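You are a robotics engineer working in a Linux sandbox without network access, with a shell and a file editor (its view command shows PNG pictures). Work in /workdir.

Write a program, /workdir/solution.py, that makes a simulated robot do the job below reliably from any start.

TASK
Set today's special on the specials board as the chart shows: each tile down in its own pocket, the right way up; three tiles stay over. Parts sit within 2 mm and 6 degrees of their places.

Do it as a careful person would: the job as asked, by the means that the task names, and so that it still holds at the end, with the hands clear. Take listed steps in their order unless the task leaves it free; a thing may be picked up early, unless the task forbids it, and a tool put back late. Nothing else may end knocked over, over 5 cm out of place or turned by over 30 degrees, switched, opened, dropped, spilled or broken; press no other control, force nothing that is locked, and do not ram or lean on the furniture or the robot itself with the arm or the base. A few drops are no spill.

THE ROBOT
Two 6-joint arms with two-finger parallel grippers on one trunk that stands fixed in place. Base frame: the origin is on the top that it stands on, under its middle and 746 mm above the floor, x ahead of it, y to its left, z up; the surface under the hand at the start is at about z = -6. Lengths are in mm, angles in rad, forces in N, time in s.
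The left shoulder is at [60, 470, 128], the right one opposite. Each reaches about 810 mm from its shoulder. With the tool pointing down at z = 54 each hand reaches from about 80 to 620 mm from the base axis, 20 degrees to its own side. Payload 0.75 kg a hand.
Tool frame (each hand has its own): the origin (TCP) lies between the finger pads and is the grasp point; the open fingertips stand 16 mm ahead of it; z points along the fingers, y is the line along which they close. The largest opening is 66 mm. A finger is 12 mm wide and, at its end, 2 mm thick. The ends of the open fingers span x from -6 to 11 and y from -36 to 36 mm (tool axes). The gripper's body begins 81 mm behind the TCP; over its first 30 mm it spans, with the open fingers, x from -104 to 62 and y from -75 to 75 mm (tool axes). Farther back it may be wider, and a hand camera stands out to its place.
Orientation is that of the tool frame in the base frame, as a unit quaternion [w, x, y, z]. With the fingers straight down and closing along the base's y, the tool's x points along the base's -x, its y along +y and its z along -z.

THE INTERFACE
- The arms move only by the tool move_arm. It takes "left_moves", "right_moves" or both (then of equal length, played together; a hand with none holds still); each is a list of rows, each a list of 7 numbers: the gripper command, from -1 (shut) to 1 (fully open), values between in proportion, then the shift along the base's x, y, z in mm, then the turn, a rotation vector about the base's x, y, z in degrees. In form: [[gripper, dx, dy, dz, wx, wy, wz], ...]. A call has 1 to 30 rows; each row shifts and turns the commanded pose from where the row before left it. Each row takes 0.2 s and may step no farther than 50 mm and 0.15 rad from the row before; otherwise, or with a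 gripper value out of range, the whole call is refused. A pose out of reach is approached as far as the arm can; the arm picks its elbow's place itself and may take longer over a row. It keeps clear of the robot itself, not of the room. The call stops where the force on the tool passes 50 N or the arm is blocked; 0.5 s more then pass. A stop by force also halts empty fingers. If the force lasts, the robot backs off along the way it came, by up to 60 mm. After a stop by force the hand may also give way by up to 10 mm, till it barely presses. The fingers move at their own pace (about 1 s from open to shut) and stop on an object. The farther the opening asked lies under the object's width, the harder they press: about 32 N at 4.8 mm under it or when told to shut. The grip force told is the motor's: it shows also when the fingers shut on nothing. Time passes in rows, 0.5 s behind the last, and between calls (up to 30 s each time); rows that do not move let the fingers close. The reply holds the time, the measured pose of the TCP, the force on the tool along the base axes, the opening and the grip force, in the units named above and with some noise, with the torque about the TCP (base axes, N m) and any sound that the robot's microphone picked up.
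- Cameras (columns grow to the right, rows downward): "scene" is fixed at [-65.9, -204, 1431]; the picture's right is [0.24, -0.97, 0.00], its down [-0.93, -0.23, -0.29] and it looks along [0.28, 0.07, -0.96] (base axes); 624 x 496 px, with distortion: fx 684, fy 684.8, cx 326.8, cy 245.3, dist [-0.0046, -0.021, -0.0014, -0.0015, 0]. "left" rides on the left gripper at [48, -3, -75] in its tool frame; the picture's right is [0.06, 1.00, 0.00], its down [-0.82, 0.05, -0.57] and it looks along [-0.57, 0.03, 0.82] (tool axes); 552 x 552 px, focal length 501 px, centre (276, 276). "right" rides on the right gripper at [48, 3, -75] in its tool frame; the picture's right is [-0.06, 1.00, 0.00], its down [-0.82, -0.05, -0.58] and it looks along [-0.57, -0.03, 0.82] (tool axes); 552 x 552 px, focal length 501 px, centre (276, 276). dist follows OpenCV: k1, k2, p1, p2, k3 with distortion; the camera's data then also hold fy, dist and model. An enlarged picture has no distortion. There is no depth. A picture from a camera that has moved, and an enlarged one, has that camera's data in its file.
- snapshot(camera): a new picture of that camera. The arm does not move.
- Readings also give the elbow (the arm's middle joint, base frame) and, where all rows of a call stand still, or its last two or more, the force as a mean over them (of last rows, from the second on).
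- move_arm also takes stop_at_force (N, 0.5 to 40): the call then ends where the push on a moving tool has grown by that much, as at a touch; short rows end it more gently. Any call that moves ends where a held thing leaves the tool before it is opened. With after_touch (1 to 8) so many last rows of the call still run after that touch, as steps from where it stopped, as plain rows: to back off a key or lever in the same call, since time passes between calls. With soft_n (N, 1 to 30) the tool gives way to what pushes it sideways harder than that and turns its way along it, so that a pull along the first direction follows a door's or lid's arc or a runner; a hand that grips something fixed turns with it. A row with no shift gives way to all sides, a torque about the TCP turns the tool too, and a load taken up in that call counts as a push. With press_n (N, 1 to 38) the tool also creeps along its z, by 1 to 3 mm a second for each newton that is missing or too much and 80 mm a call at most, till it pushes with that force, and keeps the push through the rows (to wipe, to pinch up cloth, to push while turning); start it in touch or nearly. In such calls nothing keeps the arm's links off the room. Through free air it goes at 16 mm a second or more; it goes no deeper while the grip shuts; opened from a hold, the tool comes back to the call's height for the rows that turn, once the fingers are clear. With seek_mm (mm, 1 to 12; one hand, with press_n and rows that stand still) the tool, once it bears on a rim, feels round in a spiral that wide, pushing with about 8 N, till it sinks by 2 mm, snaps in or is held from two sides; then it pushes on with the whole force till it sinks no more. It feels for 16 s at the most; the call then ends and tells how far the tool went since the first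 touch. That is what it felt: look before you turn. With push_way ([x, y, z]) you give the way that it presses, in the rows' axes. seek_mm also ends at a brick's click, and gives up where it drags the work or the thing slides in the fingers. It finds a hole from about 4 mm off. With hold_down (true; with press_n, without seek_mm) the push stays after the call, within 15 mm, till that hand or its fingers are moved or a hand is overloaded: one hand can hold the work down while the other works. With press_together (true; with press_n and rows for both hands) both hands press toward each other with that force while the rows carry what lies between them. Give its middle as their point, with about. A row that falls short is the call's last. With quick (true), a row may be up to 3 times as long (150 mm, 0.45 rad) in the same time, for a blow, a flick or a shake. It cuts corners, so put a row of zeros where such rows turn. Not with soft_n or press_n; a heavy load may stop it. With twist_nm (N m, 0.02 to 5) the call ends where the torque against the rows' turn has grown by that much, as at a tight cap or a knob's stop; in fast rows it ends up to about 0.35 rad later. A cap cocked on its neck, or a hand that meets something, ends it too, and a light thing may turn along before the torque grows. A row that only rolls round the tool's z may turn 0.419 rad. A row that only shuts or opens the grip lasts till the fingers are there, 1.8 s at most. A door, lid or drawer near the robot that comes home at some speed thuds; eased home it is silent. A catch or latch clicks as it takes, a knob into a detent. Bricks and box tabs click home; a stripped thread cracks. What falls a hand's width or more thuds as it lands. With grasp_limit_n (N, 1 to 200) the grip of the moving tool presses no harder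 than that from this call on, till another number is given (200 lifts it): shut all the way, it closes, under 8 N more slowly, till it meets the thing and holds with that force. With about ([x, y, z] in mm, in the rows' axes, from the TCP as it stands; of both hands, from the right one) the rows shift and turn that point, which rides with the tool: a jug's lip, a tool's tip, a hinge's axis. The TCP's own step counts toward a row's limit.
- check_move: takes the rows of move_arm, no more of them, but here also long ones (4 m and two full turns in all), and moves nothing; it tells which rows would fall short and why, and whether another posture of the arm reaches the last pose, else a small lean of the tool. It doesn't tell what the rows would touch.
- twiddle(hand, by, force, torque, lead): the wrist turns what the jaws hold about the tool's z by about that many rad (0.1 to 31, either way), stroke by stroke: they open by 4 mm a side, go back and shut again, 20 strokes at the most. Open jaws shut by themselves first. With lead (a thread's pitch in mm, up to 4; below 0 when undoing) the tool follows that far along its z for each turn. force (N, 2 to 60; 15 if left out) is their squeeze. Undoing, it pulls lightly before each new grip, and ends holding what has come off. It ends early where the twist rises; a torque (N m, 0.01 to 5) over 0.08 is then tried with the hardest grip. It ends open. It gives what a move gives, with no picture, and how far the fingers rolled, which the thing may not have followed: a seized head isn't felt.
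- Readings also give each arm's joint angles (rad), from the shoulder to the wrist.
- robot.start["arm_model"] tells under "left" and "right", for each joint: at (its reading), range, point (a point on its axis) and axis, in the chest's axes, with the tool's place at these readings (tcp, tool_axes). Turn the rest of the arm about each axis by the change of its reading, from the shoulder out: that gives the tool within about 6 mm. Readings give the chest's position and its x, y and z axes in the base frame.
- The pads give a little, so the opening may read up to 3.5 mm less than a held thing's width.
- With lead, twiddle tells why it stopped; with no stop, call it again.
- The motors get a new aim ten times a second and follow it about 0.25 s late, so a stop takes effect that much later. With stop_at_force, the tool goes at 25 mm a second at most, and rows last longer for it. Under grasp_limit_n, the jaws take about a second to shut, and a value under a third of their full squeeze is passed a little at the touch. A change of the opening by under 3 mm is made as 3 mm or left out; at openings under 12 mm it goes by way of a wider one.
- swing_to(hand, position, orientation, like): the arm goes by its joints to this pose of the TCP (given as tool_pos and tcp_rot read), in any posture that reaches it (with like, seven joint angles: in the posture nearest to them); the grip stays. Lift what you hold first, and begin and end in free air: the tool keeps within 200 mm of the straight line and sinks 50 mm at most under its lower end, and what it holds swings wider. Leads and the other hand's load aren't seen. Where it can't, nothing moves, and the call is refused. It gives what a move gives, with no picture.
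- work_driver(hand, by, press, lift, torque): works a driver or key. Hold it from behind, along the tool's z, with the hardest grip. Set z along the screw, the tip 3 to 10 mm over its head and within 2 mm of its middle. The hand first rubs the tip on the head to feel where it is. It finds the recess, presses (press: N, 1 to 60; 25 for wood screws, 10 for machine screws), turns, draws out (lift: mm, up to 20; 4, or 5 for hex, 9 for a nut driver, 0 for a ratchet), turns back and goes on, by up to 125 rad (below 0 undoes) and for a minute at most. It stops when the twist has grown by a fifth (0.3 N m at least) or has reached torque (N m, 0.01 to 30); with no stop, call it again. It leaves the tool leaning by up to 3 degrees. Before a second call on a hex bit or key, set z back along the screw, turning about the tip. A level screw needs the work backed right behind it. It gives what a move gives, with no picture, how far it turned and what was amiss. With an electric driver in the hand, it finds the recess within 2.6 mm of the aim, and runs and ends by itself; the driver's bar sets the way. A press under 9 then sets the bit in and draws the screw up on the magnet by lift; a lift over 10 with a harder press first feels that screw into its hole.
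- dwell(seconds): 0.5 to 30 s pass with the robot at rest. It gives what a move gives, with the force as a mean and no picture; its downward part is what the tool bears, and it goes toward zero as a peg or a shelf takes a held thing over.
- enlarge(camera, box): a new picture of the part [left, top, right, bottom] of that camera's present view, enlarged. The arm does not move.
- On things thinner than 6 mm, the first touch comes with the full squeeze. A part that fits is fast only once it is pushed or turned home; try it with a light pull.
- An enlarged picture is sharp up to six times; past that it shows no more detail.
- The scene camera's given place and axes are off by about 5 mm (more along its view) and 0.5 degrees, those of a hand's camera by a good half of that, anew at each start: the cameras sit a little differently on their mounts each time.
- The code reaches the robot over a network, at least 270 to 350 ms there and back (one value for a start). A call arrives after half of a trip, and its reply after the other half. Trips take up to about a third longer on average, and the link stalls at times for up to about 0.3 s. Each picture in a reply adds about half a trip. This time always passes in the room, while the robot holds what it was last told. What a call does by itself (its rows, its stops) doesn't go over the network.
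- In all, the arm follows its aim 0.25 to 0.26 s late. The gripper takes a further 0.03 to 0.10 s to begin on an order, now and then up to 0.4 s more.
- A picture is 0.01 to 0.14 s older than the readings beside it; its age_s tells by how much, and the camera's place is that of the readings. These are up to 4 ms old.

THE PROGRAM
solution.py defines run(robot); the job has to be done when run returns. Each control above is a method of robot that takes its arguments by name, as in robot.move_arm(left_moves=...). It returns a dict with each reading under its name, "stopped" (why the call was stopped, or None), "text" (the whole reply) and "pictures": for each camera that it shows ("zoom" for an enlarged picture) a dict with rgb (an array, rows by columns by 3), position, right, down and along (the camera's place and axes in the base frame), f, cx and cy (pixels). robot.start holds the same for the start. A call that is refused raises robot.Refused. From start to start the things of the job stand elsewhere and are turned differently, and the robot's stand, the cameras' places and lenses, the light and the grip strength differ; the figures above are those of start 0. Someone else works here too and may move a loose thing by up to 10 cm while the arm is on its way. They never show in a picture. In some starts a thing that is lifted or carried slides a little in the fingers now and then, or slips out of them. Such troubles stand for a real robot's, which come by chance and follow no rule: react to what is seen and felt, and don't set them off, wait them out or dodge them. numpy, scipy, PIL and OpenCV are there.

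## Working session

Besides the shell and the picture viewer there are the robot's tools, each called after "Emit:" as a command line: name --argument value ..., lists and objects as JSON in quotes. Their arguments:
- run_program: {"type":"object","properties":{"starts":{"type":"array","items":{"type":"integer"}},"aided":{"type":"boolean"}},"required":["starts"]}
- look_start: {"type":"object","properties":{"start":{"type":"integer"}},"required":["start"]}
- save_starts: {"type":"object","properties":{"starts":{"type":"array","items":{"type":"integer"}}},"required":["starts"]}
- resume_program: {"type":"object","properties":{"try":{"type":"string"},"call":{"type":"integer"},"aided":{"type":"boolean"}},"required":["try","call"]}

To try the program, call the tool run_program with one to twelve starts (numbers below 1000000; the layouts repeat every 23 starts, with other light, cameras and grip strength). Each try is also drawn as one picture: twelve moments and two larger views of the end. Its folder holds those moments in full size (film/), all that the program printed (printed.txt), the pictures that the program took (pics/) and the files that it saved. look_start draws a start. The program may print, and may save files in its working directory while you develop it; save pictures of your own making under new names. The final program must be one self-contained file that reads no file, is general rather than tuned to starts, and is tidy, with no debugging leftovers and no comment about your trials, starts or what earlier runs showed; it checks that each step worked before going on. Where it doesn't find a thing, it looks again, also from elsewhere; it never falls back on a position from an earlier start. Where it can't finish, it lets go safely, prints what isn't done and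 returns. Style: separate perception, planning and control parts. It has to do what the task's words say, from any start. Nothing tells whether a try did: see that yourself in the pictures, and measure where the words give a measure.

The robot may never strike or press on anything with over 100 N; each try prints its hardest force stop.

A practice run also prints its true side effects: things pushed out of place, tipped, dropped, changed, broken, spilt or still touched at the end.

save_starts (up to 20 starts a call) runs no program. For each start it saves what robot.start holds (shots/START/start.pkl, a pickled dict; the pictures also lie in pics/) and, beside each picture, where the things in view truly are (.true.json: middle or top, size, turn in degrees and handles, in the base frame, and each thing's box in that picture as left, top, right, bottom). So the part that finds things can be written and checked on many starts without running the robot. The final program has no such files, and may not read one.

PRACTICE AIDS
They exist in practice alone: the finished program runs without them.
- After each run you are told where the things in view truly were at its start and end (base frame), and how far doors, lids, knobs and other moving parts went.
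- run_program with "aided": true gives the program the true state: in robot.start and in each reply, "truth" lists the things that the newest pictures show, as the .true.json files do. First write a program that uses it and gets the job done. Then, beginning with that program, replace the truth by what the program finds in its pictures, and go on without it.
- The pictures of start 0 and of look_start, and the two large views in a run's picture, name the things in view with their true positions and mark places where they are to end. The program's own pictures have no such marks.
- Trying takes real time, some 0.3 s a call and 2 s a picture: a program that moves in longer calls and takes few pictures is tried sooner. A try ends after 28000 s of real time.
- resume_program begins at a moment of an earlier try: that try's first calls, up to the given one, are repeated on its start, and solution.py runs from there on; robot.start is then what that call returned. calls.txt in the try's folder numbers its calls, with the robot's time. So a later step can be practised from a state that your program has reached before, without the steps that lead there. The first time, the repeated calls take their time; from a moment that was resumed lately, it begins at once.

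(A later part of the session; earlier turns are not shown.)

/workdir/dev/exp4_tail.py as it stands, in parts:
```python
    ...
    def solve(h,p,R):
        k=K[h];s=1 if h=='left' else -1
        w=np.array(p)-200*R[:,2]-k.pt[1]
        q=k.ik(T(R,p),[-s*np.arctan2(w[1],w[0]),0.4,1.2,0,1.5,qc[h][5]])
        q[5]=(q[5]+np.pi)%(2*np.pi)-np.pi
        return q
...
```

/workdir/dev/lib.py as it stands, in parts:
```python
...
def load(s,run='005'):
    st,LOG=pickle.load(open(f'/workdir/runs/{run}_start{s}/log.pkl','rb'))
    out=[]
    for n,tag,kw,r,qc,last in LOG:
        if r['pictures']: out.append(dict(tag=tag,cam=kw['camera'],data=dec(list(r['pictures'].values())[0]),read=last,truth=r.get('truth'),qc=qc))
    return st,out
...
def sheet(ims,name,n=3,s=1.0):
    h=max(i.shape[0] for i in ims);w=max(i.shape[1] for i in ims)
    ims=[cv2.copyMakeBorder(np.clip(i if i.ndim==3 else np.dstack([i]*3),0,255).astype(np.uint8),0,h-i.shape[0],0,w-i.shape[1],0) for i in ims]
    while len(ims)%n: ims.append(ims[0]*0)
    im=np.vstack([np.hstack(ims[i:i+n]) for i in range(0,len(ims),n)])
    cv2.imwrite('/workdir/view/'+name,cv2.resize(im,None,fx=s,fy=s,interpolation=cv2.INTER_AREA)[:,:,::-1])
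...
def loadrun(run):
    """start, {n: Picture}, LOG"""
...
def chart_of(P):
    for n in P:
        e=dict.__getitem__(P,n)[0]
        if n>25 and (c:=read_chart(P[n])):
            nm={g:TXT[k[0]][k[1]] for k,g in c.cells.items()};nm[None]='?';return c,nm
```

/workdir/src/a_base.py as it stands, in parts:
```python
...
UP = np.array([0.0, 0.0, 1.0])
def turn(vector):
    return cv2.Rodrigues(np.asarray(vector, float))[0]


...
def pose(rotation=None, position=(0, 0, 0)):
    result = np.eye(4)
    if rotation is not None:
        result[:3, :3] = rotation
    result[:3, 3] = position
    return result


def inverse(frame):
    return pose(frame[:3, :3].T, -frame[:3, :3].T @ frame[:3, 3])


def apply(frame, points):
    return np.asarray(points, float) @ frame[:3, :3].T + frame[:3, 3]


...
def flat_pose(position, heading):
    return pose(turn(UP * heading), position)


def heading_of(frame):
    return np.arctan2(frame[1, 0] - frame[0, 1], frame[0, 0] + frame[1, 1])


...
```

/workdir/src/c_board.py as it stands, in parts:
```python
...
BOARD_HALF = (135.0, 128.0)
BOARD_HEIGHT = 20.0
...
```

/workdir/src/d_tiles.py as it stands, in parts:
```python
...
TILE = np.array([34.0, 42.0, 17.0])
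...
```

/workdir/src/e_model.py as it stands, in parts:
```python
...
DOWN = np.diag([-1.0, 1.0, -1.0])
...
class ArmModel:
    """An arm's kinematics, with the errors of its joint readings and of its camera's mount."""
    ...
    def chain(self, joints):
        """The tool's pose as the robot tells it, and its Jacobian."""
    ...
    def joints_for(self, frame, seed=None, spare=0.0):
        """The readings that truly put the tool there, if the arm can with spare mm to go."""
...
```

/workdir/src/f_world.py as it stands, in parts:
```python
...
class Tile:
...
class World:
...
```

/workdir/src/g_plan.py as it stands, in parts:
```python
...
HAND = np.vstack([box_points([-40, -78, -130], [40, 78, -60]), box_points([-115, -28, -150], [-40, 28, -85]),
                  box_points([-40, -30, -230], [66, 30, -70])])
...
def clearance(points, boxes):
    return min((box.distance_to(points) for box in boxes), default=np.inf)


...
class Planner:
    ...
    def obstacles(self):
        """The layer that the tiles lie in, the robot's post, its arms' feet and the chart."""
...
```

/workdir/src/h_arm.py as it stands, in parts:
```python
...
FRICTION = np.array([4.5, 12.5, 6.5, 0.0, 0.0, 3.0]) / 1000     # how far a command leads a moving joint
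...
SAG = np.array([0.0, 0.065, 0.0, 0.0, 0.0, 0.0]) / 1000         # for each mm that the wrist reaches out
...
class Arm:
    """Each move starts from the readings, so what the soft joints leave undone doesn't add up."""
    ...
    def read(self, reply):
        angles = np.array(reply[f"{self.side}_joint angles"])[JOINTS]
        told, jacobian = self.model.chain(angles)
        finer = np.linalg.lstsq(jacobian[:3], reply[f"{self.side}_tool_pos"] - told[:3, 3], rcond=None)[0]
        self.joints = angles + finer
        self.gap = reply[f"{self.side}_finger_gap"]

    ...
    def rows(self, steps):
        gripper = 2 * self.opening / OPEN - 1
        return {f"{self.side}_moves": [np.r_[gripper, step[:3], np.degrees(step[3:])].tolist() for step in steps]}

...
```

View /workdir/runs/017_start2310/film.png

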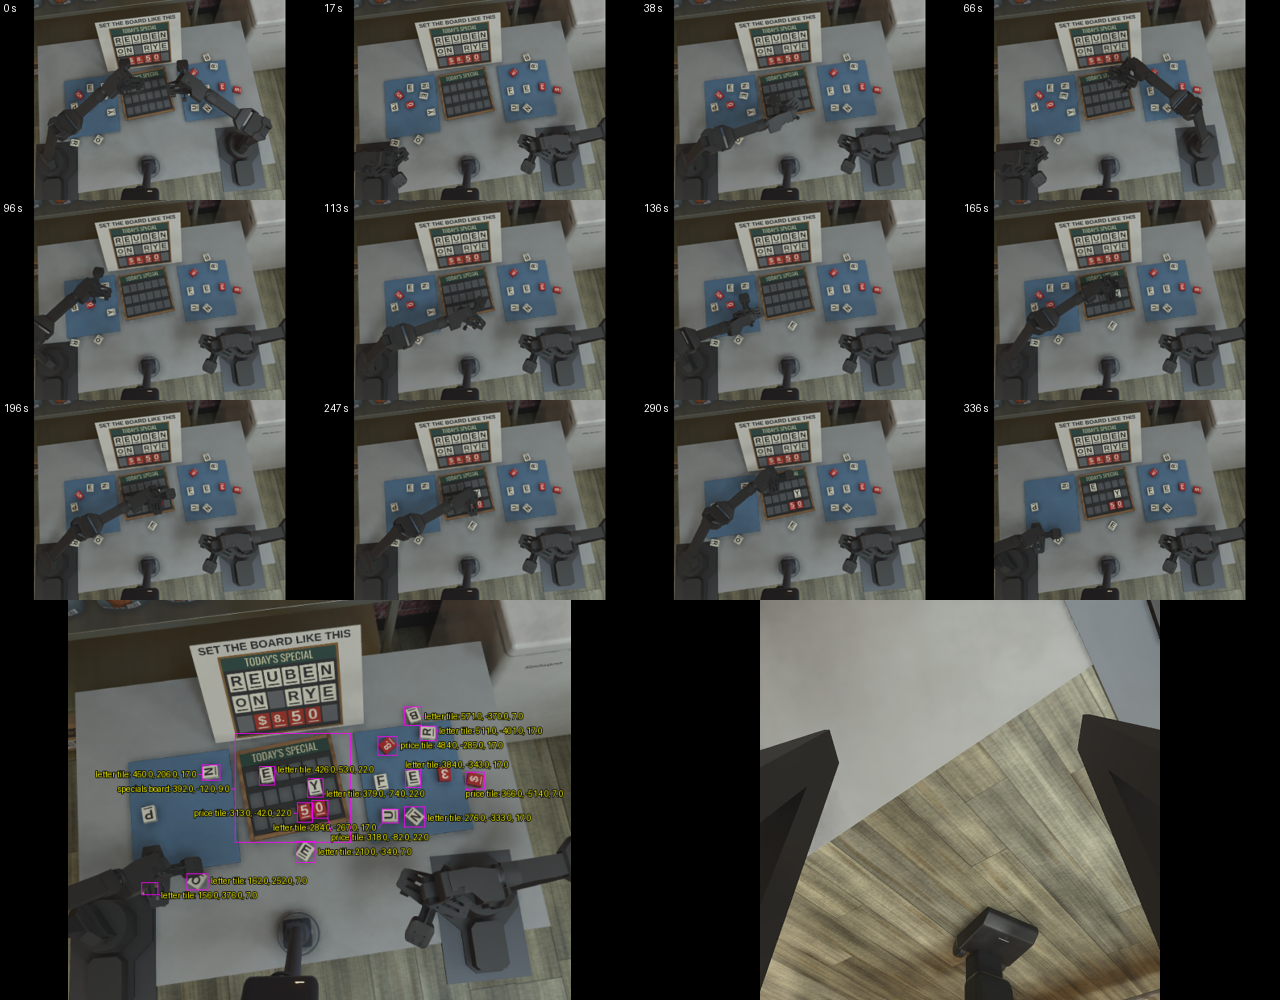

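```bash
cd /workdir && cat > /tmp/fp.py <<'E'
exec(open('/workdir/dev/lib.py').read())
st,P,LOG=loadrun('017_start2310')
ch,nm=chart_of(P)
models=[ArmModel(st,s) for s in('left','right')]
w=World(flat_pose([394.1,-12.4,19],np.radians(-83.2)));w.chart=ch
w.loose=[Tile(None,flat_pose([210,-34,15],0),True)]
pl=Planner(models,w)
R=turn(np.radians([16.7,-23.8,-88.8]))@DOWN.T
for flip in (0,1):
    Rr=R@turn(UP*np.pi*flip)
    print(flip,Rr.round(2))
held=pose(R,[11.7,0,14.5]);hold=inverse(held)
for gap,aside in itertools.product((55,85),(70,-70,105,-105,140,-140)):
    position=apply(w.board,[aside,-BOARD_HALF[1]-gap,TILE[2]-BOARD_HEIGHT])
    out=[]
    for e in range(8):
        place=flat_pose(position,heading_of(w.board)+e*np.pi/4)
        tool=place@hold
        out.append((round(clearance(apply(tool,HAND),pl.obstacles())),models[0].joints_for(tool,None,18) is not None))
    print(gap,aside,position.round(),out)
p=P[213];sheet([p.rgb,P[206].rgb],'a.png',2)
E
python /tmp/fp.py
```

```text
0 [[ 0.03  0.9   0.43]
 [ 1.    0.01 -0.08]
 [-0.07  0.43 -0.9 ]]
1 [[-0.03 -0.9   0.43]
 [-1.   -0.01 -0.08]
 [ 0.07 -0.43 -0.9 ]]
55 70 [ 221. -104.   16.] [(14, False), (14, False), (14, False), (14, False), (14, False), (14, True), (14, False), (14, True)]
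55 -70 [204.  35.  16.] [(-17, True), (14, True), (14, True), (14, True), (14, True), (14, True), (14, True), (14, True)]
55 105 [ 225. -138.   16.] [(14, False), (14, False), (14, False), (14, False), (14, False), (14, True), (14, False), (14, True)]
55 -105 [200.  70.  16.] [(-15, True), (14, True), (14, True), (14, True), (14, True), (14, True), (14, True), (14, True)]
55 140 [ 229. -173.   16.] [(14, False), (14, False), (14, False), (14, False), (14, False), (14, False), (14, False), (14, False)]
55 -140 [196. 105.  16.] [(11, True), (14, True), (14, True), (14, True), (14, True), (14, True), (14, True), (14, True)]
85 70 [ 191. -107.   16.] [(14, False), (14, False), (14, False), (14, False), (14, False), (14, True), (14, False), (-7, True)]
85 -70 [174.  32.  16.] [(-31, True), (14, True), (14, True), (14, True), (14, True), (14, True), (14, False), (9, True)]
85 105 [ 195. -142.   16.] [(14, False), (14, False), (14, False), (14, False), (14, False), (14, True), (14, False), (14, True)]
85 -105 [170.  67.  16.] [(-25, True), (14, True), (14, True), (14, True), (14, True), (14, True), (14, False), (14, True)]
85 140 [ 199. -177.   16.] [(14, False), (14, False), (14, False), (14, False), (14, False), (14, False), (14, False), (14, False)]
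85 -140 [166. 101.  16.] [(4, True), (10, True), (14, True), (14, True), (14, True), (14, True), (14, False), (14, True)]
```

View /workdir/view/a.png

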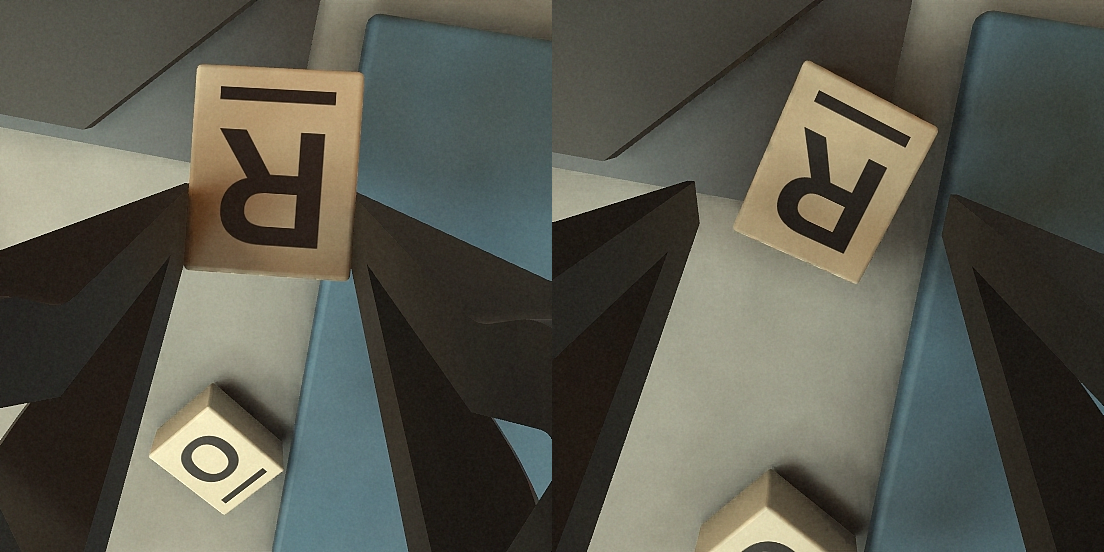

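```bash
cd /workdir && python dev/stats.py 017 2>&1 | cut -c1-260; awk '$1>=500 && $1<=548' runs/017_start2308/trace.txt | cut -c1-200 | head -70
```

```text
017_start2308 718 1007.9  END real 999 cpu 62 | goes {1: 13, 2: 1, 4: 1} asides 3 checks 15 / 15 refind 1 searches 4
     3 x MISHAP the hand is held off its goal ['515', '530', '545']
     slides [(382, [-1.1, 0.0, 0.8, -4.5, 4.0, -1.7]), (393, [-0.5, 0.4, 1.5, 0.7, -3.7, 0.4]), (626, [0.6, -0.2, -0.4, -2.3, -4.0, -0.4]), (668, [0.6, -0.1, -0.3, -2.2, -4.8, -0.4])]
017_start2309 681  888.9  END real 882 cpu 55 | goes {1: 14, 3: 1} asides 5 checks 15 / 15 refind 0 searches 2
     1 x MISHAP the tile doesn't show in the hand ['636']
     slides [(116, [1.2, -0.1, -0.7, 0.2, -4.6, 0.2]), (177, [0.2, 0.2, 1.5, 0.3, -0.1, 0.6]), (326, [-0.5, 0.1, 2.8, 0.1, -0.8, 0.0]), (329, [-0.7, -0.3, -0.3, -0.4, 6.1, -0.1]), (337, [0.7, 0.2, 0.3, 0.4, -6.1, 0.1]), (354, [-0.7, -0.3, -0.3, -0.4, 6.4, -0.1
     board [(395.0, -17.0, -88.0), (396.0, -17.0, -88.0)]
017_start2310 230  336.3  END real 352 cpu 22 | goes {1: 4} asides 22 checks 4 / 4 refind 0 searches 1
     21 x MISHAP there is no room to put a tile down ['213', '213', '213', '213', '213', '213']
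     1 x STOPPED stopped in row 1 (left hand): the force on the tool passed its limit at 53 N (the readings are from after the stop); the commanded pose is now the measu ['230']
     1 x TEXT ['stops so far: 1, the hardest at 53 N', 'stopped in row 1 (left hand): the force on the tool passed its limit at 53 N (the readings are from after the sto ['230']
     1 x MISHAP stopped in row 1 (left hand): the force on the tool passed its limit at 53 N (the readings are from after the stop); the commanded pose is now the measur ['230']
     slides [(114, [0.9, -0.1, 4.2, 0.3, -0.7, -0.7])]
017_start2315 637  900.5  END real 889 cpu 56 | goes {1: 14, 2: 1} asides 4 checks 15 / 15 refind 0 searches 1
     slides [(104, [-1.4, 0.3, 0.7, 0.9, 3.2, 0.5]), (334, [0.9, 0.2, -0.6, 0.1, -4.8, 0.0]), (558, [0.9, -0.1, -0.1, 0.8, -6.6, 0.1])]
017_start2318 665  917.3  END real 895 cpu 56 | goes {1: 15, 0: 1} asides 7 checks 15 / 15 refind 0 searches 1
     1 x MISHAP the fingers didn't close on a tile's edges ['92']
     1 x MISHAP the hand is held off its goal ['171']
     board [(385.0, 40.0, -101.0), (386.0, 40.0, -101.0)]
 501  730.2   look -> P
 501  730.2   note -> (<N [ 157.  -377.7   24.3] h25.8 t0.0>,<? [ 341.3 -478.6   24.3] h79.1 t0.0>,<? [ 168.6 -402.8   24.3] h-154.0 t0.0>)
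 501  730.2  move_tile <N [ 157.  -377.7   24.3] h25.8 t0.0> (0,5)
 501  730.2   take <N [ 157.  -377.7   24.3] h25.8 t0.0> (0,5)
 502  730.2    plan_grasp -> G(right [ 164.2 -374.2   30.2] h25.8 t16.0 w42c0.53)
 502  730.2    look [ 156.96 -377.69   24.3 ] 170.0 (right) R
 504  733.9    look -> P
 504  733.9     note -> (<N! [ 156.8 -376.1   15.9] h26.0 t1.3>)
 504  733.9    sight_tile -> <N! [ 156.8 -376.1   15.9] h26.0 t1.3>
 505  733.9    plan_grasp -> G(right [ 163.9 -372.6   22. ] h26.0 t14.8 w42c0.53)
 515  745.7     MISHAP the hand is held off its goal
 515  745.7  recover (0,5) 2
 515  745.7   let_go
 516  747.3    set_opening [1] 65.6 gap 65.9
 516  747.3  move_tile <N! [ 156.8 -376.1   15.9] h26.0 t1.3> (0,5)
 516  747.3   take <N! [ 156.8 -376.1   15.9] h26.0 t1.3> (0,5)
 517  747.3    plan_grasp -> G(right [ 163.9 -372.6   22. ] h26.0 t14.8 w42c0.65)
 517  747.3    look [ 156.77 -376.1    15.91] 170.0 (right) R
 519  748.8    look -> P
 519  748.8     note -> (<N! [ 156.8 -376.3   16. ] h26.1 t1.3>)
 519  748.8    sight_tile -> <N! [ 156.8 -376.3   16. ] h26.1 t1.3>
 520  748.8    plan_grasp -> G(right [ 163.9 -372.8   22.1] h26.0 t14.8 w42c0.65)
 530  760.4     MISHAP the hand is held off its goal
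 530  760.4  recover (0,5) 2
 530  760.4   let_go
 531  762.1    set_opening [1] 65.6 gap 65.9
 531  762.1  move_tile <N! [ 156.8 -376.3   16. ] h26.1 t1.3> (0,5)
 531  762.1   take <N! [ 156.8 -376.3   16. ] h26.1 t1.3> (0,5)
 532  762.1    plan_grasp -> G(right [ 169.2 -370.2   22.5] h26.0 t6.8 w42c0.77)
 532  762.1    look [ 156.8  -376.28   15.97] 170.0 (right) R
 534  763.7    look -> P
 534  763.7     note -> (<N! [ 157.  -376.4   15.9] h26.2 t1.7>)
 534  763.7    sight_tile -> <N! [ 157.  -376.4   15.9] h26.2 t1.7>
 535  763.7    plan_grasp -> G(right [ 169.3 -370.3   22.5] h26.1 t6.4 w42c0.77)
 545  776.2     MISHAP the hand is held off its goal
 545  776.2  recover (0,5) 2
 545  776.2   let_go
 546  777.8    set_opening [1] 65.6 gap 65.9
 546  777.8  move_tile <N! [ 157.  -376.4   15.9] h26.2 t1.7> (0,5)
 546  777.8   take <N! [ 157.  -376.4   15.9] h26.2 t1.7> (0,5)
 547  777.8    plan_grasp -> G(right [ 164.  -372.9   22.1] h26.1 t14.4 w42c0.77)
 547  777.8    look [ 156.97 -376.41   15.92] 170.0 (right) R
```

```bash
cd /workdir && awk '($1>=78 && $1<=100) || ($1>=155 && $1<=175)' runs/017_start2318/trace.txt | cut -c1-200 | head -70; awk '($1>=622 && $1<=645)' runs/017_start2309/trace.txt | cut -c1-200
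```

```text
  80  138.4    look -> P
  80  138.4    note -> (<U! [430.2  56.4  31. ] h-100.3 t4.5>,<? [360.6 278.1  21.6] h71.1 t0.0>)
  80  138.4    fit_board -> Fit([385.6  42.1  18.5] h-100.2 t0.1 s0.98 n129)
  80  138.4    is_seated [0] True U [-0.4  2.  -0.5 -4.4  0.8 -0.1]
  80  138.4   check_seat -> True
  80  138.4  move_tile <$ [ 212.4 -454.6   21.6] h-89.6 t0.0> (2,1)
  80  138.4   take <$ [ 212.4 -454.6   21.6] h-89.6 t0.0> (2,1)
  81  138.4    plan_grasp -> G(right [ 216.1 -454.6   27.8] h0.4 t0.0 w34c0.20)
  81  138.4    look [ 212.35 -454.63   21.55] 170.0 (right) R
  83  144.1    look -> P
  83  144.1     note -> (<$! [ 213.8 -453.3   18.9] h-87.8 t22.8>,<R [ 414.4 -432.9   21.6] h-20.6 t0.0>,<? [ 338.6 -382.7   21.6] h84.8 t0.0>)
  83  144.1    sight_tile -> <$! [ 213.8 -453.3   18.9] h-87.8 t22.8>
  84  144.1    plan_grasp -> G(right [ 217.5 -452.8   26.5] h2.2 t11.3 w34c0.60)
  86  148.0    settle [1] [-0.4 -0.   0.6  0.  -0.1 -0.1]
  87  148.0     note -> (<$! [ 214.  -452.8   19.3] h-87.9 t21.5>)
  87  148.0    sight_tile -> <$! [ 214.  -452.8   19.3] h-87.9 t21.5>
  88  149.7    settle [1] [ 0.7 -0.4  1.3  0.  -0.4  0.3]
  91  152.8    lower [3] [-1.5  0.3 -1.5  0.1  1.4  0.2]
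  92  154.5    set_opening [1] 22.0 gap 35.5
  92  154.5    MISHAP the fingers didn't close on a tile's edges
  92  154.5  recover (2,1) 1
  92  154.5   let_go
  93  156.1    set_opening [1] 54.0 gap 54.4
  93  156.1   look [ 215.23 -451.53   14.75] 320.0
  96  159.9   look -> P
  96  159.9   note -> (<$ [ 213.  -452.1   21.6] h-92.2 t0.0>,<B [ 417.4 -316.4   21.6] h-105.0 t0.0>,<R [ 410.  -432.1   21.6] h-20.6 t0.0>,<? [ 334.7 -382.5   21.6] h84.7 t0.0>)
  96  159.9  move_tile <$ [ 213.  -452.1   21.6] h-92.2 t0.0> (2,1)
  96  159.9   take <$ [ 213.  -452.1   21.6] h-92.2 t0.0> (2,1)
  97  159.9    plan_grasp -> G(right [ 216.7 -452.3   27.8] h-2.2 t0.0 w34c0.20)
  97  159.9    look [ 212.95 -452.12   21.55] 170.0 (right) R
  99  162.8    look -> P
  99  162.8     note -> (<$! [ 213.7 -452.6   19.3] h-88.3 t23.4>,<? [ 337.  -382.2   21.6] h84.4 t0.0>)
  99  162.8    sight_tile -> <$! [ 213.7 -452.6   19.3] h-88.3 t23.4>
 100  162.8     nofoot
 156  239.4   sight_held [1] [2.7 0.1 6.4] [-0.8  7.5 -0.5] gap 41.0
 156  239.4   insert (0,3)
 158  243.3     sight_held [1] [2.8 0.  5.8] [0.3 8.3 0.1] gap 41.0
 158  243.3     fit_board -> Fit([385.8  41.9  18.1] h-100.3 t0.0 s0.97 n58)
 158  243.3    sight_both [1] tile-seat [ 1.1  0.3 42.6  0.6  0.7 -0.2] seat-known [ 0.2 -0.2  0.3  0.  -0.  -0.1]
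 160  246.3    settle [2] [-1.1 -0.1 -0.2  0.   0.1 -0.4]
 162  248.3    settle [2] [ 0.6  0.3 -1.9 -0.1 -0.1  0.2]
 163  248.3     sight_held [1] [2.9 0.  5.9] [0.3 7.9 0.1] gap 41.0
 163  248.3     fit_board -> Fit([385.7  42.4  18.3] h-100.3 t0.1 s0.95 n59)
 163  248.3    sight_both [1] tile-seat [ 0.7  0.1  4.6 -0.5  0.1  0.3] seat-known [ 0.   0.2  0.6  0.1 -0.1 -0.1]
 171  257.6     MISHAP the hand is held off its goal
 171  257.6  recover (0,3) 1
 171  257.6   set_aside (0,3)
 171  257.6    free_place -> [217.9 143.4  14.8] h-55.2 t0.0
 174  263.4    settle [1] [ 0.5  0.7 -0.7  0.4  0.2  0.2]
 622  812.0     nofoot
 623  812.0    plan_grasp -> G(right [ 174.  -373.5   30.4] h46.4 t11.6 w50c0.68)
 625  816.7    settle [1] [-1.  -1.  -1.2 -0.5  0.2 -0.1]
 626  816.7     note -> (<N! [ 168.9 -383.4   22.3] h70.7 t17.5>)
 626  816.7    sight_tile -> <N! [ 168.9 -383.4   22.3] h70.7 t17.5>
 627  818.4    settle [1] [ 0.4 -0.5  0.7 -0.3 -0.  -0.1]
 630  821.4    lower [3] [ 0.8  0.3  0.7  0.  -0.2  0. ]
 631  823.2    set_opening [1] 30.0 gap 45.5
 636  828.6    MISHAP the tile doesn't show in the hand
 636  828.6  recover (0,5) 2
 636  828.6   set_aside (0,5)
 636  828.6    free_place -> [212.9 -20.6  16.8] h-133.4 t0.0
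 638  835.1    settle [1] [ 0.2  2.2  2.9  0.  -0.   0.7]
 645  842.1    lower [7] [-0.8  1.   0.1  0.1 -0.3  0.6]
 645  842.1    let_go
```

```bash
cd /workdir && cat > dev/calls.py <<'E'
# python dev/calls.py RUN a b : the move calls with readings
import sys,pickle,numpy as np
np.set_printoptions(suppress=True,precision=1,linewidth=220)
st,LOG=pickle.load(open(f'/workdir/runs/{sys.argv[1]}/log.pkl','rb'))
for e in LOG[int(sys.argv[2])-1:int(sys.argv[3])]:
    if e['name']!='move_arm': print(e['n'],e['name'],e['reply']['text'][:90] if e['name']=='check_move' else '');continue
    k=[k for k in e['kw'] if k.endswith('_moves')][0];s=k[:-6];r=e['reply'];rows=np.array(e['kw'][k])
    print(e['n'],s[0],len(rows),rows[:,1:].sum(0),'pos',np.array(r[s+'_tool_pos']),'F',np.array(r[s+'_contact_force']),'q',np.round(r[s+'_joint angles'],3)[[0,1,3,4,5,6]].tolist(),'gap',r[s+'_finger_gap'])
E
python dev/calls.py 017_start2308 503 515; python dev/calls.py 017_start2308 548 562; python dev/calls.py 017_start2318 159 171; awk '$1>=547 && $1<=566' runs/017_start2308/trace.txt | cut -c1-200
```

```text
503 r 8 [ -14.8  107.1 -142.    -0.3   -1.4   37. ] pos [ 152.6 -379.   107.7] F [ 1.2 -0.7  2.7] q [0.674, -0.513, 2.491, 0.068, 1.426, 0.194] gap 53.6
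504 snapshot 
505 check_move every row is in reach
506 r 3 [ 11.7   8.3 -46.2   0.2  -1.    0.3] pos [ 154.9 -377.1   98.5] F [ 1.7 -0.6  2.6] q [0.674, -0.483, 2.505, 0.068, 1.382, 0.194] gap 53.6
507 r 3 [  9.7   6.5 -57.6   0.3  -1.1   0.7] pos [ 154.9 -377.1   98.2] F [ 1.3 -1.   3.9] q [0.674, -0.483, 2.505, 0.068, 1.381, 0.194] gap 53.6
508 r 1 [  2.7   1.7 -20.8   0.1  -0.4   0.2] pos [ 154.9 -377.1   98.2] F [ 2.3 -0.6  3.2] q [0.674, -0.483, 2.505, 0.068, 1.381, 0.194] gap 53.6
509 r 1 [  2.7   1.7 -20.8   0.1  -0.4   0.2] pos [ 154.9 -377.1   98.2] F [ 1.7 -0.1  3.8] q [0.674, -0.483, 2.505, 0.068, 1.381, 0.194] gap 53.6
510 r 1 [  2.7   1.7 -20.8   0.1  -0.4   0.2] pos [ 154.9 -377.1   98.2] F [ 2.2 -1.2  3.1] q [0.674, -0.483, 2.505, 0.068, 1.381, 0.194] gap 53.6
511 r 1 [  2.7   1.7 -20.8   0.1  -0.4   0.2] pos [ 154.9 -377.1   98.2] F [ 2.4 -1.1  2.9] q [0.674, -0.483, 2.505, 0.068, 1.381, 0.194] gap 53.6
512 r 1 [  2.7   1.7 -20.8   0.1  -0.4   0.2] pos [ 154.9 -377.1   98.2] F [ 2.3 -0.4  2.9] q [0.674, -0.483, 2.505, 0.068, 1.381, 0.194] gap 53.6
513 r 1 [  2.7   1.7 -20.8   0.1  -0.4   0.2] pos [ 154.9 -377.1   98.2] F [ 1.9 -0.9  3. ] q [0.674, -0.483, 2.505, 0.068, 1.381, 0.194] gap 53.6
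514 r 1 [  2.7   1.7 -20.8   0.1  -0.4   0.2] pos [ 154.9 -377.1   98.2] F [ 1.5 -1.   2.8] q [0.674, -0.483, 2.505, 0.068, 1.381, 0.194] gap 53.6
515 r 1 [  2.7   1.7 -20.8   0.1  -0.4   0.2] pos [ 154.9 -377.1   98.2] F [ 1.3 -0.7  3.2] q [0.674, -0.483, 2.505, 0.068, 1.381, 0.194] gap 53.6
548 r 1 [ 7.1  2.   2.  -2.1  4.1  0.4] pos [ 152.4 -374.5   98. ] F [-4.1 -1.4 -3.2] q [0.71, -0.513, 2.519, 0.063, 1.361, 0.216] gap 65.9
549 snapshot 
550 check_move right hand would fall short: row 4, 5, 6 (row 4: the arm would meet the robot's body; shor
551 check_move every row is in reach
552 r 2 [  8.7   1.1 -40.1  -1.5   1.   -0.7] pos [ 154.2 -372.8   96.1] F [-1.8  0.5  1. ] q [0.707, -0.501, 2.517, 0.065, 1.351, 0.208] gap 53.6
553 r 3 [ 10.5   2.2 -55.2  -1.3   0.3  -0.9] pos [ 165.8 -369.8   42. ] F [0.2 1.9 2.1] q [0.691, -0.309, 2.592, 0.056, 1.098, 0.202] gap 53.6
554 snapshot 
555 r 1 [-0.7 -0.7 -9.4 -0.2  1.7  0.3] pos [ 165.3 -371.    32.9] F [-1.1  2.   2.2] q [0.675, -0.262, 2.599, 0.065, 1.072, 0.176] gap 53.6
556 r 1 [ 4.2  3.3 -5.2 -1.4  1.7  0. ] pos [ 165.6 -371.1   25.4] F [-4.  -2.2  0.8] q [0.675, -0.195, 2.583, 0.065, 1.068, 0.175] gap 53.6
557 r 1 [-2.  -1.4 -2.1  1.9 -2.2  0. ] pos [ 167.5 -369.8   24.2] F [ 3.3  4.1 -0.7] q [0.674, -0.223, 2.602, 0.065, 1.026, 0.169] gap 53.6
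558 r 1 [-0.2  1.9 -4.5 -1.1  1.4  0.6] pos [ 165.5 -371.5   20. ] F [-4.1 -3.  -0.1] q [0.67, -0.192, 2.601, 0.068, 1.03, 0.157] gap 53.6
559 r 3 [0. 0. 0. 0. 0. 0.] pos [ 165.9 -371.5   19.7] F [-1.6 -2.8  1. ] q [0.672, -0.188, 2.599, 0.065, 1.03, 0.161] gap 41.1
560 r 3 [ 0.7  0.8 61.5  0.9 -1.1 -0.2] pos [ 164.5 -369.8   78.1] F [ 0.3 -0.3 -4.9] q [0.681, -0.377, 2.508, 0.063, 1.292, 0.185] gap 41.1
561 snapshot 
562 r 18 [ 270.3  184.5    3.5   12.    -1.8 -123.5] pos [ 431.5 -185.5   77.9] F [-7.2 -4.3 -0.2] q [0.543, 0.328, 1.677, 0.326, 0.953, 2.059] gap 41.1
159 l 1 [ -6.   -2.8 -10.2  -1.1  -1.1  -0.5] pos [419.5   6.9  55.2] F [ 12.5 -15.8  -1.4] q [0.88, 0.867, 0.78, 0.094, 1.396, -0.948] gap 41.0
160 l 1 [ 5.8  3.9  1.7 -0.3 -0.3  0.9] pos [420.9   7.6  57.5] F [ 12.8 -14.2   0. ] q [0.876, 0.859, 0.791, 0.094, 1.386, -0.949] gap 41.0
161 l 1 [  0.4   0.9 -29.4   1.1   0.8   0.4] pos [423.    7.1  46.5] F [0.5 0.1 2.6] q [0.874, 0.866, 0.813, 0.093, 1.347, -0.946] gap 41.0
162 l 1 [-0.7  0.4 -2.6  0.2  0.2 -0. ] pos [422.5   8.   40.9] F [ 2.2 -1.9  2.2] q [0.874, 0.867, 0.833, 0.093, 1.333, -0.946] gap 41.0
163 snapshot 
164 l 1 [-3.6 -4.6 15.7 -1.1 -1.  -0.6] pos [419.4   9.2  40. ] F [ 7.1 -8.  -2.7] q [0.878, 0.867, 0.833, 0.089, 1.346, -0.946] gap 41.0
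165 l 1 [ 6.6  1.5 -8.9  0.3  0.2  0.6] pos [422.9   6.3  45.5] F [-10.3  11.1  -0.5] q [0.876, 0.864, 0.822, 0.091, 1.337, -0.946] gap 41.0
166 l 1 [-5.  -2.1 -2.4  0.6  0.2 -0.6] pos [421.4   7.   42.8] F [-9.9 12.  -0.6] q [0.88, 0.871, 0.819, 0.087, 1.346, -0.946] gap 41.0
167 l 1 [ 2.5  6.2 -4.8  0.6  0.5  0.6] pos [420.8   8.5  40.5] F [-4.9  4.9  1.4] q [0.878, 0.874, 0.819, 0.087, 1.353, -0.944] gap 41.0
168 l 1 [ 2.5 -2.6  5.3 -0.7 -0.6  0. ] pos [422.4   8.2  42.2] F [-9.6 11.3 -0.5] q [0.878, 0.873, 0.813, 0.084, 1.353, -0.941] gap 41.0
169 l 1 [-4.7 -3.4 -0.1  0.   0.  -0.6] pos [423.    6.3  42.7] F [ 4.2 -5.1  1.2] q [0.878, 0.874, 0.812, 0.089, 1.346, -0.941] gap 41.0
170 l 1 [-1.7  2.2 10.  -0.3 -0.3  0. ] pos [420.8   7.8  42.3] F [ 10.7 -12.8  -1.4] q [0.88, 0.874, 0.813, 0.087, 1.356, -0.941] gap 41.0
171 l 1 [  5.6   2.4 -10.6   0.5   0.4   0.6] pos [421.1   7.9  38.5] F [ 4.7 -4.9  0.3] q [0.88, 0.874, 0.826, 0.084, 1.342, -0.939] gap 41.0
 547  777.8    plan_grasp -> G(right [ 164.  -372.9   22.1] h26.1 t14.4 w42c0.77)
 547  777.8    look [ 156.97 -376.41   15.92] 170.0 (right) R
 549  779.5    look -> P
 549  779.5     note -> (<N! [ 157.  -376.2   15.8] h25.9 t1.6>)
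 549  779.5    sight_tile -> <N! [ 157.  -376.2   15.8] h25.9 t1.6>
 550  779.5     nofoot
 551  779.5    plan_grasp -> G(right [ 164.  -372.7   21.9] h25.8 t14.8 w42c0.77)
 553  784.0    settle [1] [ 0.8  0.5  1.5  0.1 -0.3 -0.2]
 554  784.0     note -> (<N! [ 157.  -376.4   16.3] h26.0 t0.5>)
 554  784.0    sight_tile -> <N! [ 157.  -376.4   16.3] h26.0 t0.5>
 555  785.7    settle [1] [-0.3 -0.4  1.2 -0.1 -0.1 -0.1]
 558  788.9    lower [3] [-0.2 -0.7 -0.6 -0.9  1.5  0.4]
 559  790.6    set_opening [1] 30.0 gap 41.1
 561  792.0   sight_held [1] [6.5 0.3 7.1] [ -0.6 -18.3   0.2] gap 41.1
 561  792.0   insert (0,5)
 563  797.2     sight_held [1] [6.4 0.1 6.9] [ -1.6 -17.1   0.2] gap 41.1
 563  797.2     fit_board -> Fit([402.6 -70.5  20.5] h-97.3 t0.0 s0.00 n0)
 563  797.2    sight_both [1] tile-seat [-2.4 -2.7 41.2  1.5 -1.  -0.1] seat-known [0. 0. 0. 0. 0. 0.]
 564  799.0    settle [1] [ 0.5 -0.8  1.1  0.1 -0.  -0.3]
 565  800.1    settle [1] [ 1.2 -0.2  1.8 -0.2  0.1 -0.2]
 566  800.1     sight_held [1] [6.7 0.2 6.6] [ -1.  -18.9   0.1] gap 41.1
 566  800.1     fit_board -> Fit([402.6 -70.5  20.5] h-97.3 t0.0 s0.00 n0)
 566  800.1    sight_both [1] tile-seat [ 0.9 -0.3  9.1 -1.8  0.9  0. ] seat-known [0. 0. 0. 0. 0. 0.]
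```

```bash
cd /workdir && cat > dev/fric.py <<'E'
exec(open('/workdir/dev/lib.py').read())
for d in sorted(sum((glob.glob(f'/workdir/runs/{r}_start*') for r in sys.argv[1:]),[])):
    st,LOG=pickle.load(open(d+'/log.pkl','rb'))
    for side in('left','right'):
        class R: start=st
        a=Arm(R,side);rows=[]
        for e in LOG:
            if e['name']=='move_arm' and side+'_moves' in e['kw']:
                q0=a.joints.copy();a.read(e['reply']);r=np.array(e['kw'][side+'_moves'])
                if len(r)==1:
                    J=a.model.chain((q0+a.joints)/2-SAG*500)[1];c=np.linalg.solve(J,np.r_[r[0,1:4],np.radians(r[0,4:])])
                    rows.append((c*1e3,(a.joints-q0)*1e3))
        if len(rows)<20: continue
        C,M=np.array(rows).transpose(1,0,2);out=[]
        for j in (0,1,2,5):
            F=FRICTION[j]*1e3;k=(abs(C[:,j])>2*F)&(abs(C[:,j]-M[:,j])>0.9*F)&(abs(C[:,j])<2*F+14)
            p=((C[k,j]-M[k,j])*np.sign(C[k,j]))/2
            out.append(f"j{j}: {np.percentile(p,[15,50,85]).round(1) if k.sum() else ''} n{k.sum()}")
        print(d.split('/')[-1],side[0],*out)
E
python dev/fric.py 012 017
```

```text
012_start1 l j0: [4.4 5.2 5.9] n24 j1: [ 9.7 12.9 14.3] n29 j2: [5.2 7.8 9.9] n40 j5: [-3.7  2.6  6. ] n13
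012_start1 r j0: [3.8 4.9 5.8] n31 j1: [11.7 13.  15. ] n28 j2: [4.7 8.  9.4] n30 j5: [1.5 3.5 6.2] n9
012_start3 l j0: [4.3 4.8 5.7] n21 j1: [11.3 13.8 15.2] n25 j2: [ 5.6  8.5 10.2] n25 j5: [-2.6  1.8  5.7] n12
012_start3 r j0: [4.4 5.  5.4] n29 j1: [ 8.5 11.8 13.6] n22 j2: [5.8 8.  9.5] n29 j5: [-0.1  4.   5.7] n18
012_start4 l j0: [4.6 5.1 6. ] n55 j1: [10.7 13.2 15.1] n44 j2: [5.6 7.5 9.6] n89 j5: [-2.7  2.3  4.9] n32
012_start4 r j0: [4.4 5.  5.4] n42 j1: [11.9 13.3 15.4] n28 j2: [4.  6.8 8.6] n46 j5: [1.8 3.2 4.6] n14
012_start5 l j0: [3.5 4.8 5.4] n57 j1: [11.9 14.2 15. ] n26 j2: [5.4 7.3 9.3] n52 j5: [-1.6  4.9  5.8] n20
012_start5 r j0: [3.1 4.3 5.3] n67 j1: [10.1 12.6 15. ] n39 j2: [4.5 7.4 9.1] n48 j5: [-0.7  3.4  5.3] n16
012_start6 l j0: [4.5 4.9 5.6] n27 j1: [10.  12.6 14. ] n32 j2: [6.5 8.  9.8] n31 j5: [-3.2  2.8  5.6] n11
012_start6 r j0: [4.7 5.1 5.6] n20 j1: [11.1 13.6 15.2] n30 j2: [4.  7.6 9.3] n33 j5: [-1.8  2.6  6.4] n20
012_start7 l j0: [4.4 5.  5.8] n28 j1: [10.2 12.7 15.3] n27 j2: [4.5 7.2 9. ] n35 j5: [-2.3  3.6  5.2] n18
012_start7 r j0: [3.2 4.5 5.3] n49 j1: [ 9.9 13.4 14.7] n34 j2: [5.2 6.7 8.5] n39 j5: [-2.2  1.9  6.6] n9
012_start9 l j0: [3.8 4.8 5.7] n50 j1: [12.3 13.9 15.2] n40 j2: [5.  7.7 8.9] n41 j5: [-2.4  3.7  7.2] n18
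012_start9 r j0: [4.5 5.  5.8] n37 j1: [11.6 12.9 14.4] n29 j2: [5.2 7.8 9.1] n35 j5: [1.7 4.  5.7] n16
017_start2308 l j0: [4.3 5.  5.9] n35 j1: [12.  13.6 15.9] n33 j2: [4.8 7.1 9.3] n36 j5: [2.7 4.3 6.8] n18
017_start2308 r j0: [4.8 5.2 6.6] n52 j1: [10.6 13.  14.7] n38 j2: [4.6 7.  9.3] n56 j5: [2.6 8.8 8.9] n29
017_start2309 l j0: [3.8 4.9 5.8] n36 j1: [11.8 13.2 14.3] n37 j2: [3.9 7.5 8.6] n36 j5: [-2.4  2.1  3.5] n10
017_start2309 r j0: [4.6 5.2 6.5] n33 j1: [11.4 12.8 14.5] n32 j2: [ 4.6  7.4 10.2] n42 j5: [-0.5  3.1  6. ] n23
017_start2310 l j0: [4.5 5.1 5.9] n16 j1: [12.4 13.8 14.6] n20 j2: [5.2 7.6 9.6] n28 j5: [1.7 4.  7.1] n8
017_start2315 l j0: [3.1 4.6 5.2] n57 j1: [ 8.1 13.1 15.2] n42 j2: [4.3 6.6 8.6] n37 j5: [-2.2  3.2  5.7] n19
017_start2315 r j0: [3.2 4.4 5.1] n44 j1: [12.  13.6 14.9] n28 j2: [4.7 7.2 9.3] n38 j5: [1.4 3.  4.5] n11
017_start2318 l j0: [3.6 4.5 5. ] n55 j1: [11.9 13.3 14.2] n28 j2: [4.7 6.4 8.3] n57 j5: [-2.6  2.3  4.7] n16
017_start2318 r j0: [4.7 5.1 6. ] n21 j1: [10.9 12.7 14.6] n24 j2: [6.3 7.2 9.1] n30 j5: [-1.9  3.5  6.1] n14
```

```bash
cd /workdir && cat runs/01[27]_*/trace.txt | grep -o "settle \[[0-9]*\]" | sort | uniq -c; cat runs/01[27]_*/trace.txt | grep "settle \[[89]\]" | cut -c1-100 | head -40; cat runs/01[27]_*/trace.txt | grep "is_seated \[0\] True" | python -c "
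import sys,re,numpy as np
np.set_printoptions(suppress=True,precision=2)
V=np.array([[float(x) for x in re.findall(r'-?\d+\.\d*',l.split('True')[1][3:])] for l in sys.stdin]);print(len(V));print(np.percentile(V,[0,2,16,50,84,98,100],axis=0))"
```

```text
     32 settle [0]
    677 settle [1]
    218 settle [2]
     57 settle [3]
     23 settle [4]
     14 settle [5]
     10 settle [6]
     12 settle [7]
     22 settle [8]
 318  434.9    settle [8] [ 0.2  1.1  0.8  0.2  0.2 -0.2]
 538  724.0    settle [8] [ 0.1 -0.5 -0.7 -0.   0.2 -0.2]
 153  247.1    settle [8] [-1.  -1.8 -2.4 -0.6  0.5 -0.4]
 383  536.1    settle [8] [ 0.7  0.   1.1  0.3  0.  -0.4]
 476  656.5    settle [8] [-0.  -1.7 -2.7 -0.2  0.  -0.2]
 668  905.5    settle [8] [ 0.4  0.3 -0.2  0.2  0.2 -0.2]
 522  733.2    settle [8] [-0.5  1.  -0.6  0.   0.1 -0.1]
 567  791.4    settle [8] [-0.4 -0.2  0.6  0.  -0.2 -0.3]
  96  162.4    settle [8] [-0.3  0.5  1.6  0.2  0.1 -0. ]
 113  179.5    settle [8] [ 0.9 -0.3  2.6  0.2  0.2 -0.3]
 155  246.3    settle [8] [ 0.3 -0.7 -0.9  0.1  0.2  0.2]
 371  559.8    settle [8] [ 0.5  0.6 -0.9  0.2  0.  -0.1]
 317  462.4    settle [8] [ 0.2 -0.5  1.5 -0.2 -0.2 -0.2]
 521  739.0    settle [8] [ 0.2 -0.7  2.4 -0.2 -0.2 -0.4]
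 481  701.5    settle [8] [-1.1 -0.   0.7  0.   0.3 -0.1]
 676  953.7    settle [8] [-1.   0.6 -2.3  0.3  0.5  0.1]
 190  289.2    settle [8] [-0.8  1.  -0.9  0.3  0.3  0.2]
 302  427.0    settle [8] [-0.1 -0.2  0.   0.5  0.2 -0.4]
  91  158.9    settle [8] [-0.5  0.3 -0.5  0.1  0.1 -0. ]
 187  288.2    settle [8] [-0.5 -0.4  0.3 -0.   0.1  0. ]
 100  177.3    settle [8] [ 0.3  0.4  1.3  0.1 -0.1 -0.1]
 356  522.5    settle [8] [-0.6  0.5 -2.   0.1  0.2  0.1]
170
[[-1.1  -1.2  -1.9  -5.7  -2.3  -0.7 ]
 [-1.   -0.86 -1.6  -2.29 -1.46 -0.46]
 [-0.6  -0.5  -1.   -1.   -0.5  -0.2 ]
 [-0.1   0.   -0.55 -0.    0.1   0.  ]
 [ 0.3   0.4  -0.1   1.5   0.4   0.2 ]
 [ 0.7   1.32  0.56  2.8   0.8   0.5 ]
 [ 1.1   2.    0.7   3.1   3.2   0.6 ]]
```

```bash
cd /workdir && python dev/calls.py 017_start2310 220 230; cat > /tmp/fz.py <<'E'
import glob,pickle,re,numpy as np
np.set_printoptions(suppress=True,precision=1,linewidth=200)
free=[];end={}
for d in glob.glob('/workdir/runs/01[27]_start*'):
    st,LOG=pickle.load(open(d+'/log.pkl','rb'));ctx=None
    for l in open(d+'/trace.txt'):
        w=l.split()
        if len(w)>2 and w[2] in('take','insert','set_aside'):ctx=w[2]
        if len(w)>3 and w[2] in('settle','lower'):
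            n=int(w[0]);k=int(w[3][1:-1])
            F=[e['reply'][list(e['kw'])[0][:-6]+'_contact_force'][2] for e in LOG[n-k:n]]
            if w[2]=='settle':free+=F
            elif F:end.setdefault(ctx,[]).append(max(F))
q=[0,1,16,50,84,95,99,100]
print(np.percentile(free,q))
for k,v in end.items():print(k,np.percentile(v,q))
E
python /tmp/fz.py
```

```text
220 l 1 [-0.4 -0.  -4.  -0.5 -0.4  0.4] pos [173.3 362.3  54.8] F [12.6 -1.2  8.9] q [0.997, -0.208, 2.491, -0.195, 1.237, -0.384] gap 33.1
221 l 1 [-0.4 -0.1 -4.  -0.6 -0.2  0. ] pos [172.3 361.9  51. ] F [13.  -2.4  6.8] q [0.998, -0.202, 2.501, -0.192, 1.216, -0.382] gap 33.1
222 l 1 [-0.3 -0.1 -4.  -0.6 -0.2  0.1] pos [172.5 361.8  46.3] F [13.2 -4.9  5.7] q [0.998, -0.202, 2.517, -0.195, 1.185, -0.382] gap 33.1
223 l 1 [-0.4 -0.1 -4.  -0.6 -0.2  0.1] pos [172.1 361.8  43.1] F [12.4 -2.7  7.9] q [0.998, -0.202, 2.527, -0.195, 1.162, -0.375] gap 33.1
224 l 1 [-0.4 -0.1 -4.  -0.5 -0.2  0.1] pos [160.9 363.7  36.3] F [ 2.  -1.2  2.6] q [1.004, -0.197, 2.552, -0.154, 1.143, -0.361] gap 33.1
225 l 1 [ 1.7  0.6 -4.  -0.6 -0.4  0.4] pos [161.2 361.8  32.1] F [ 0.  -2.1  3. ] q [1.004, -0.188, 2.559, -0.154, 1.115, -0.36] gap 33.1
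226 l 1 [ 0.8 -0.1 -4.  -0.6 -0.5 -0.1] pos [162.5 362.   27.8] F [-0.4 -3.5  2.7] q [0.998, -0.182, 2.569, -0.157, 1.086, -0.356] gap 33.1
227 l 1 [ 0.8 -0.2 -4.  -0.6 -0.5 -0.2] pos [163.8 362.6  24.9] F [ 2.  -4.1  9.2] q [0.998, -0.18, 2.578, -0.168, 1.065, -0.347] gap 33.1
228 l 1 [ 0.7 -0.3 -4.  -0.6 -0.4 -0.2] pos [164.8 361.8  23.2] F [-2.  -2.9 21.8] q [0.998, -0.178, 2.583, -0.171, 1.047, -0.346] gap 33.0
229 l 1 [ 0.5 -0.2 -4.  -0.6 -0.4 -0.1] pos [164.8 361.4  21.8] F [-4.2 -3.3 35.4] q [0.998, -0.178, 2.588, -0.171, 1.033, -0.346] gap 33.0
230 l 1 [ 0.6 -0.2 -4.  -0.5 -0.4 -0.1] pos [164.9 361.4  21.5] F [ 0.2 -0.7  1.3] q [0.998, -0.18, 2.592, -0.173, 1.03, -0.346] gap 32.9
[-6.3 -5.1 -1.9  1.9  3.3  3.8  4.3  5.7]
take [-0.8 -0.4  1.2  2.8  3.6  4.2 14.6 29.2]
set_aside [ 0.8  0.8  2.5  5.4  8.4 10.8 12.  12.5]
insert [-1.  -0.7  0.7  2.9  6.3  8.3 10.6 12. ]
```

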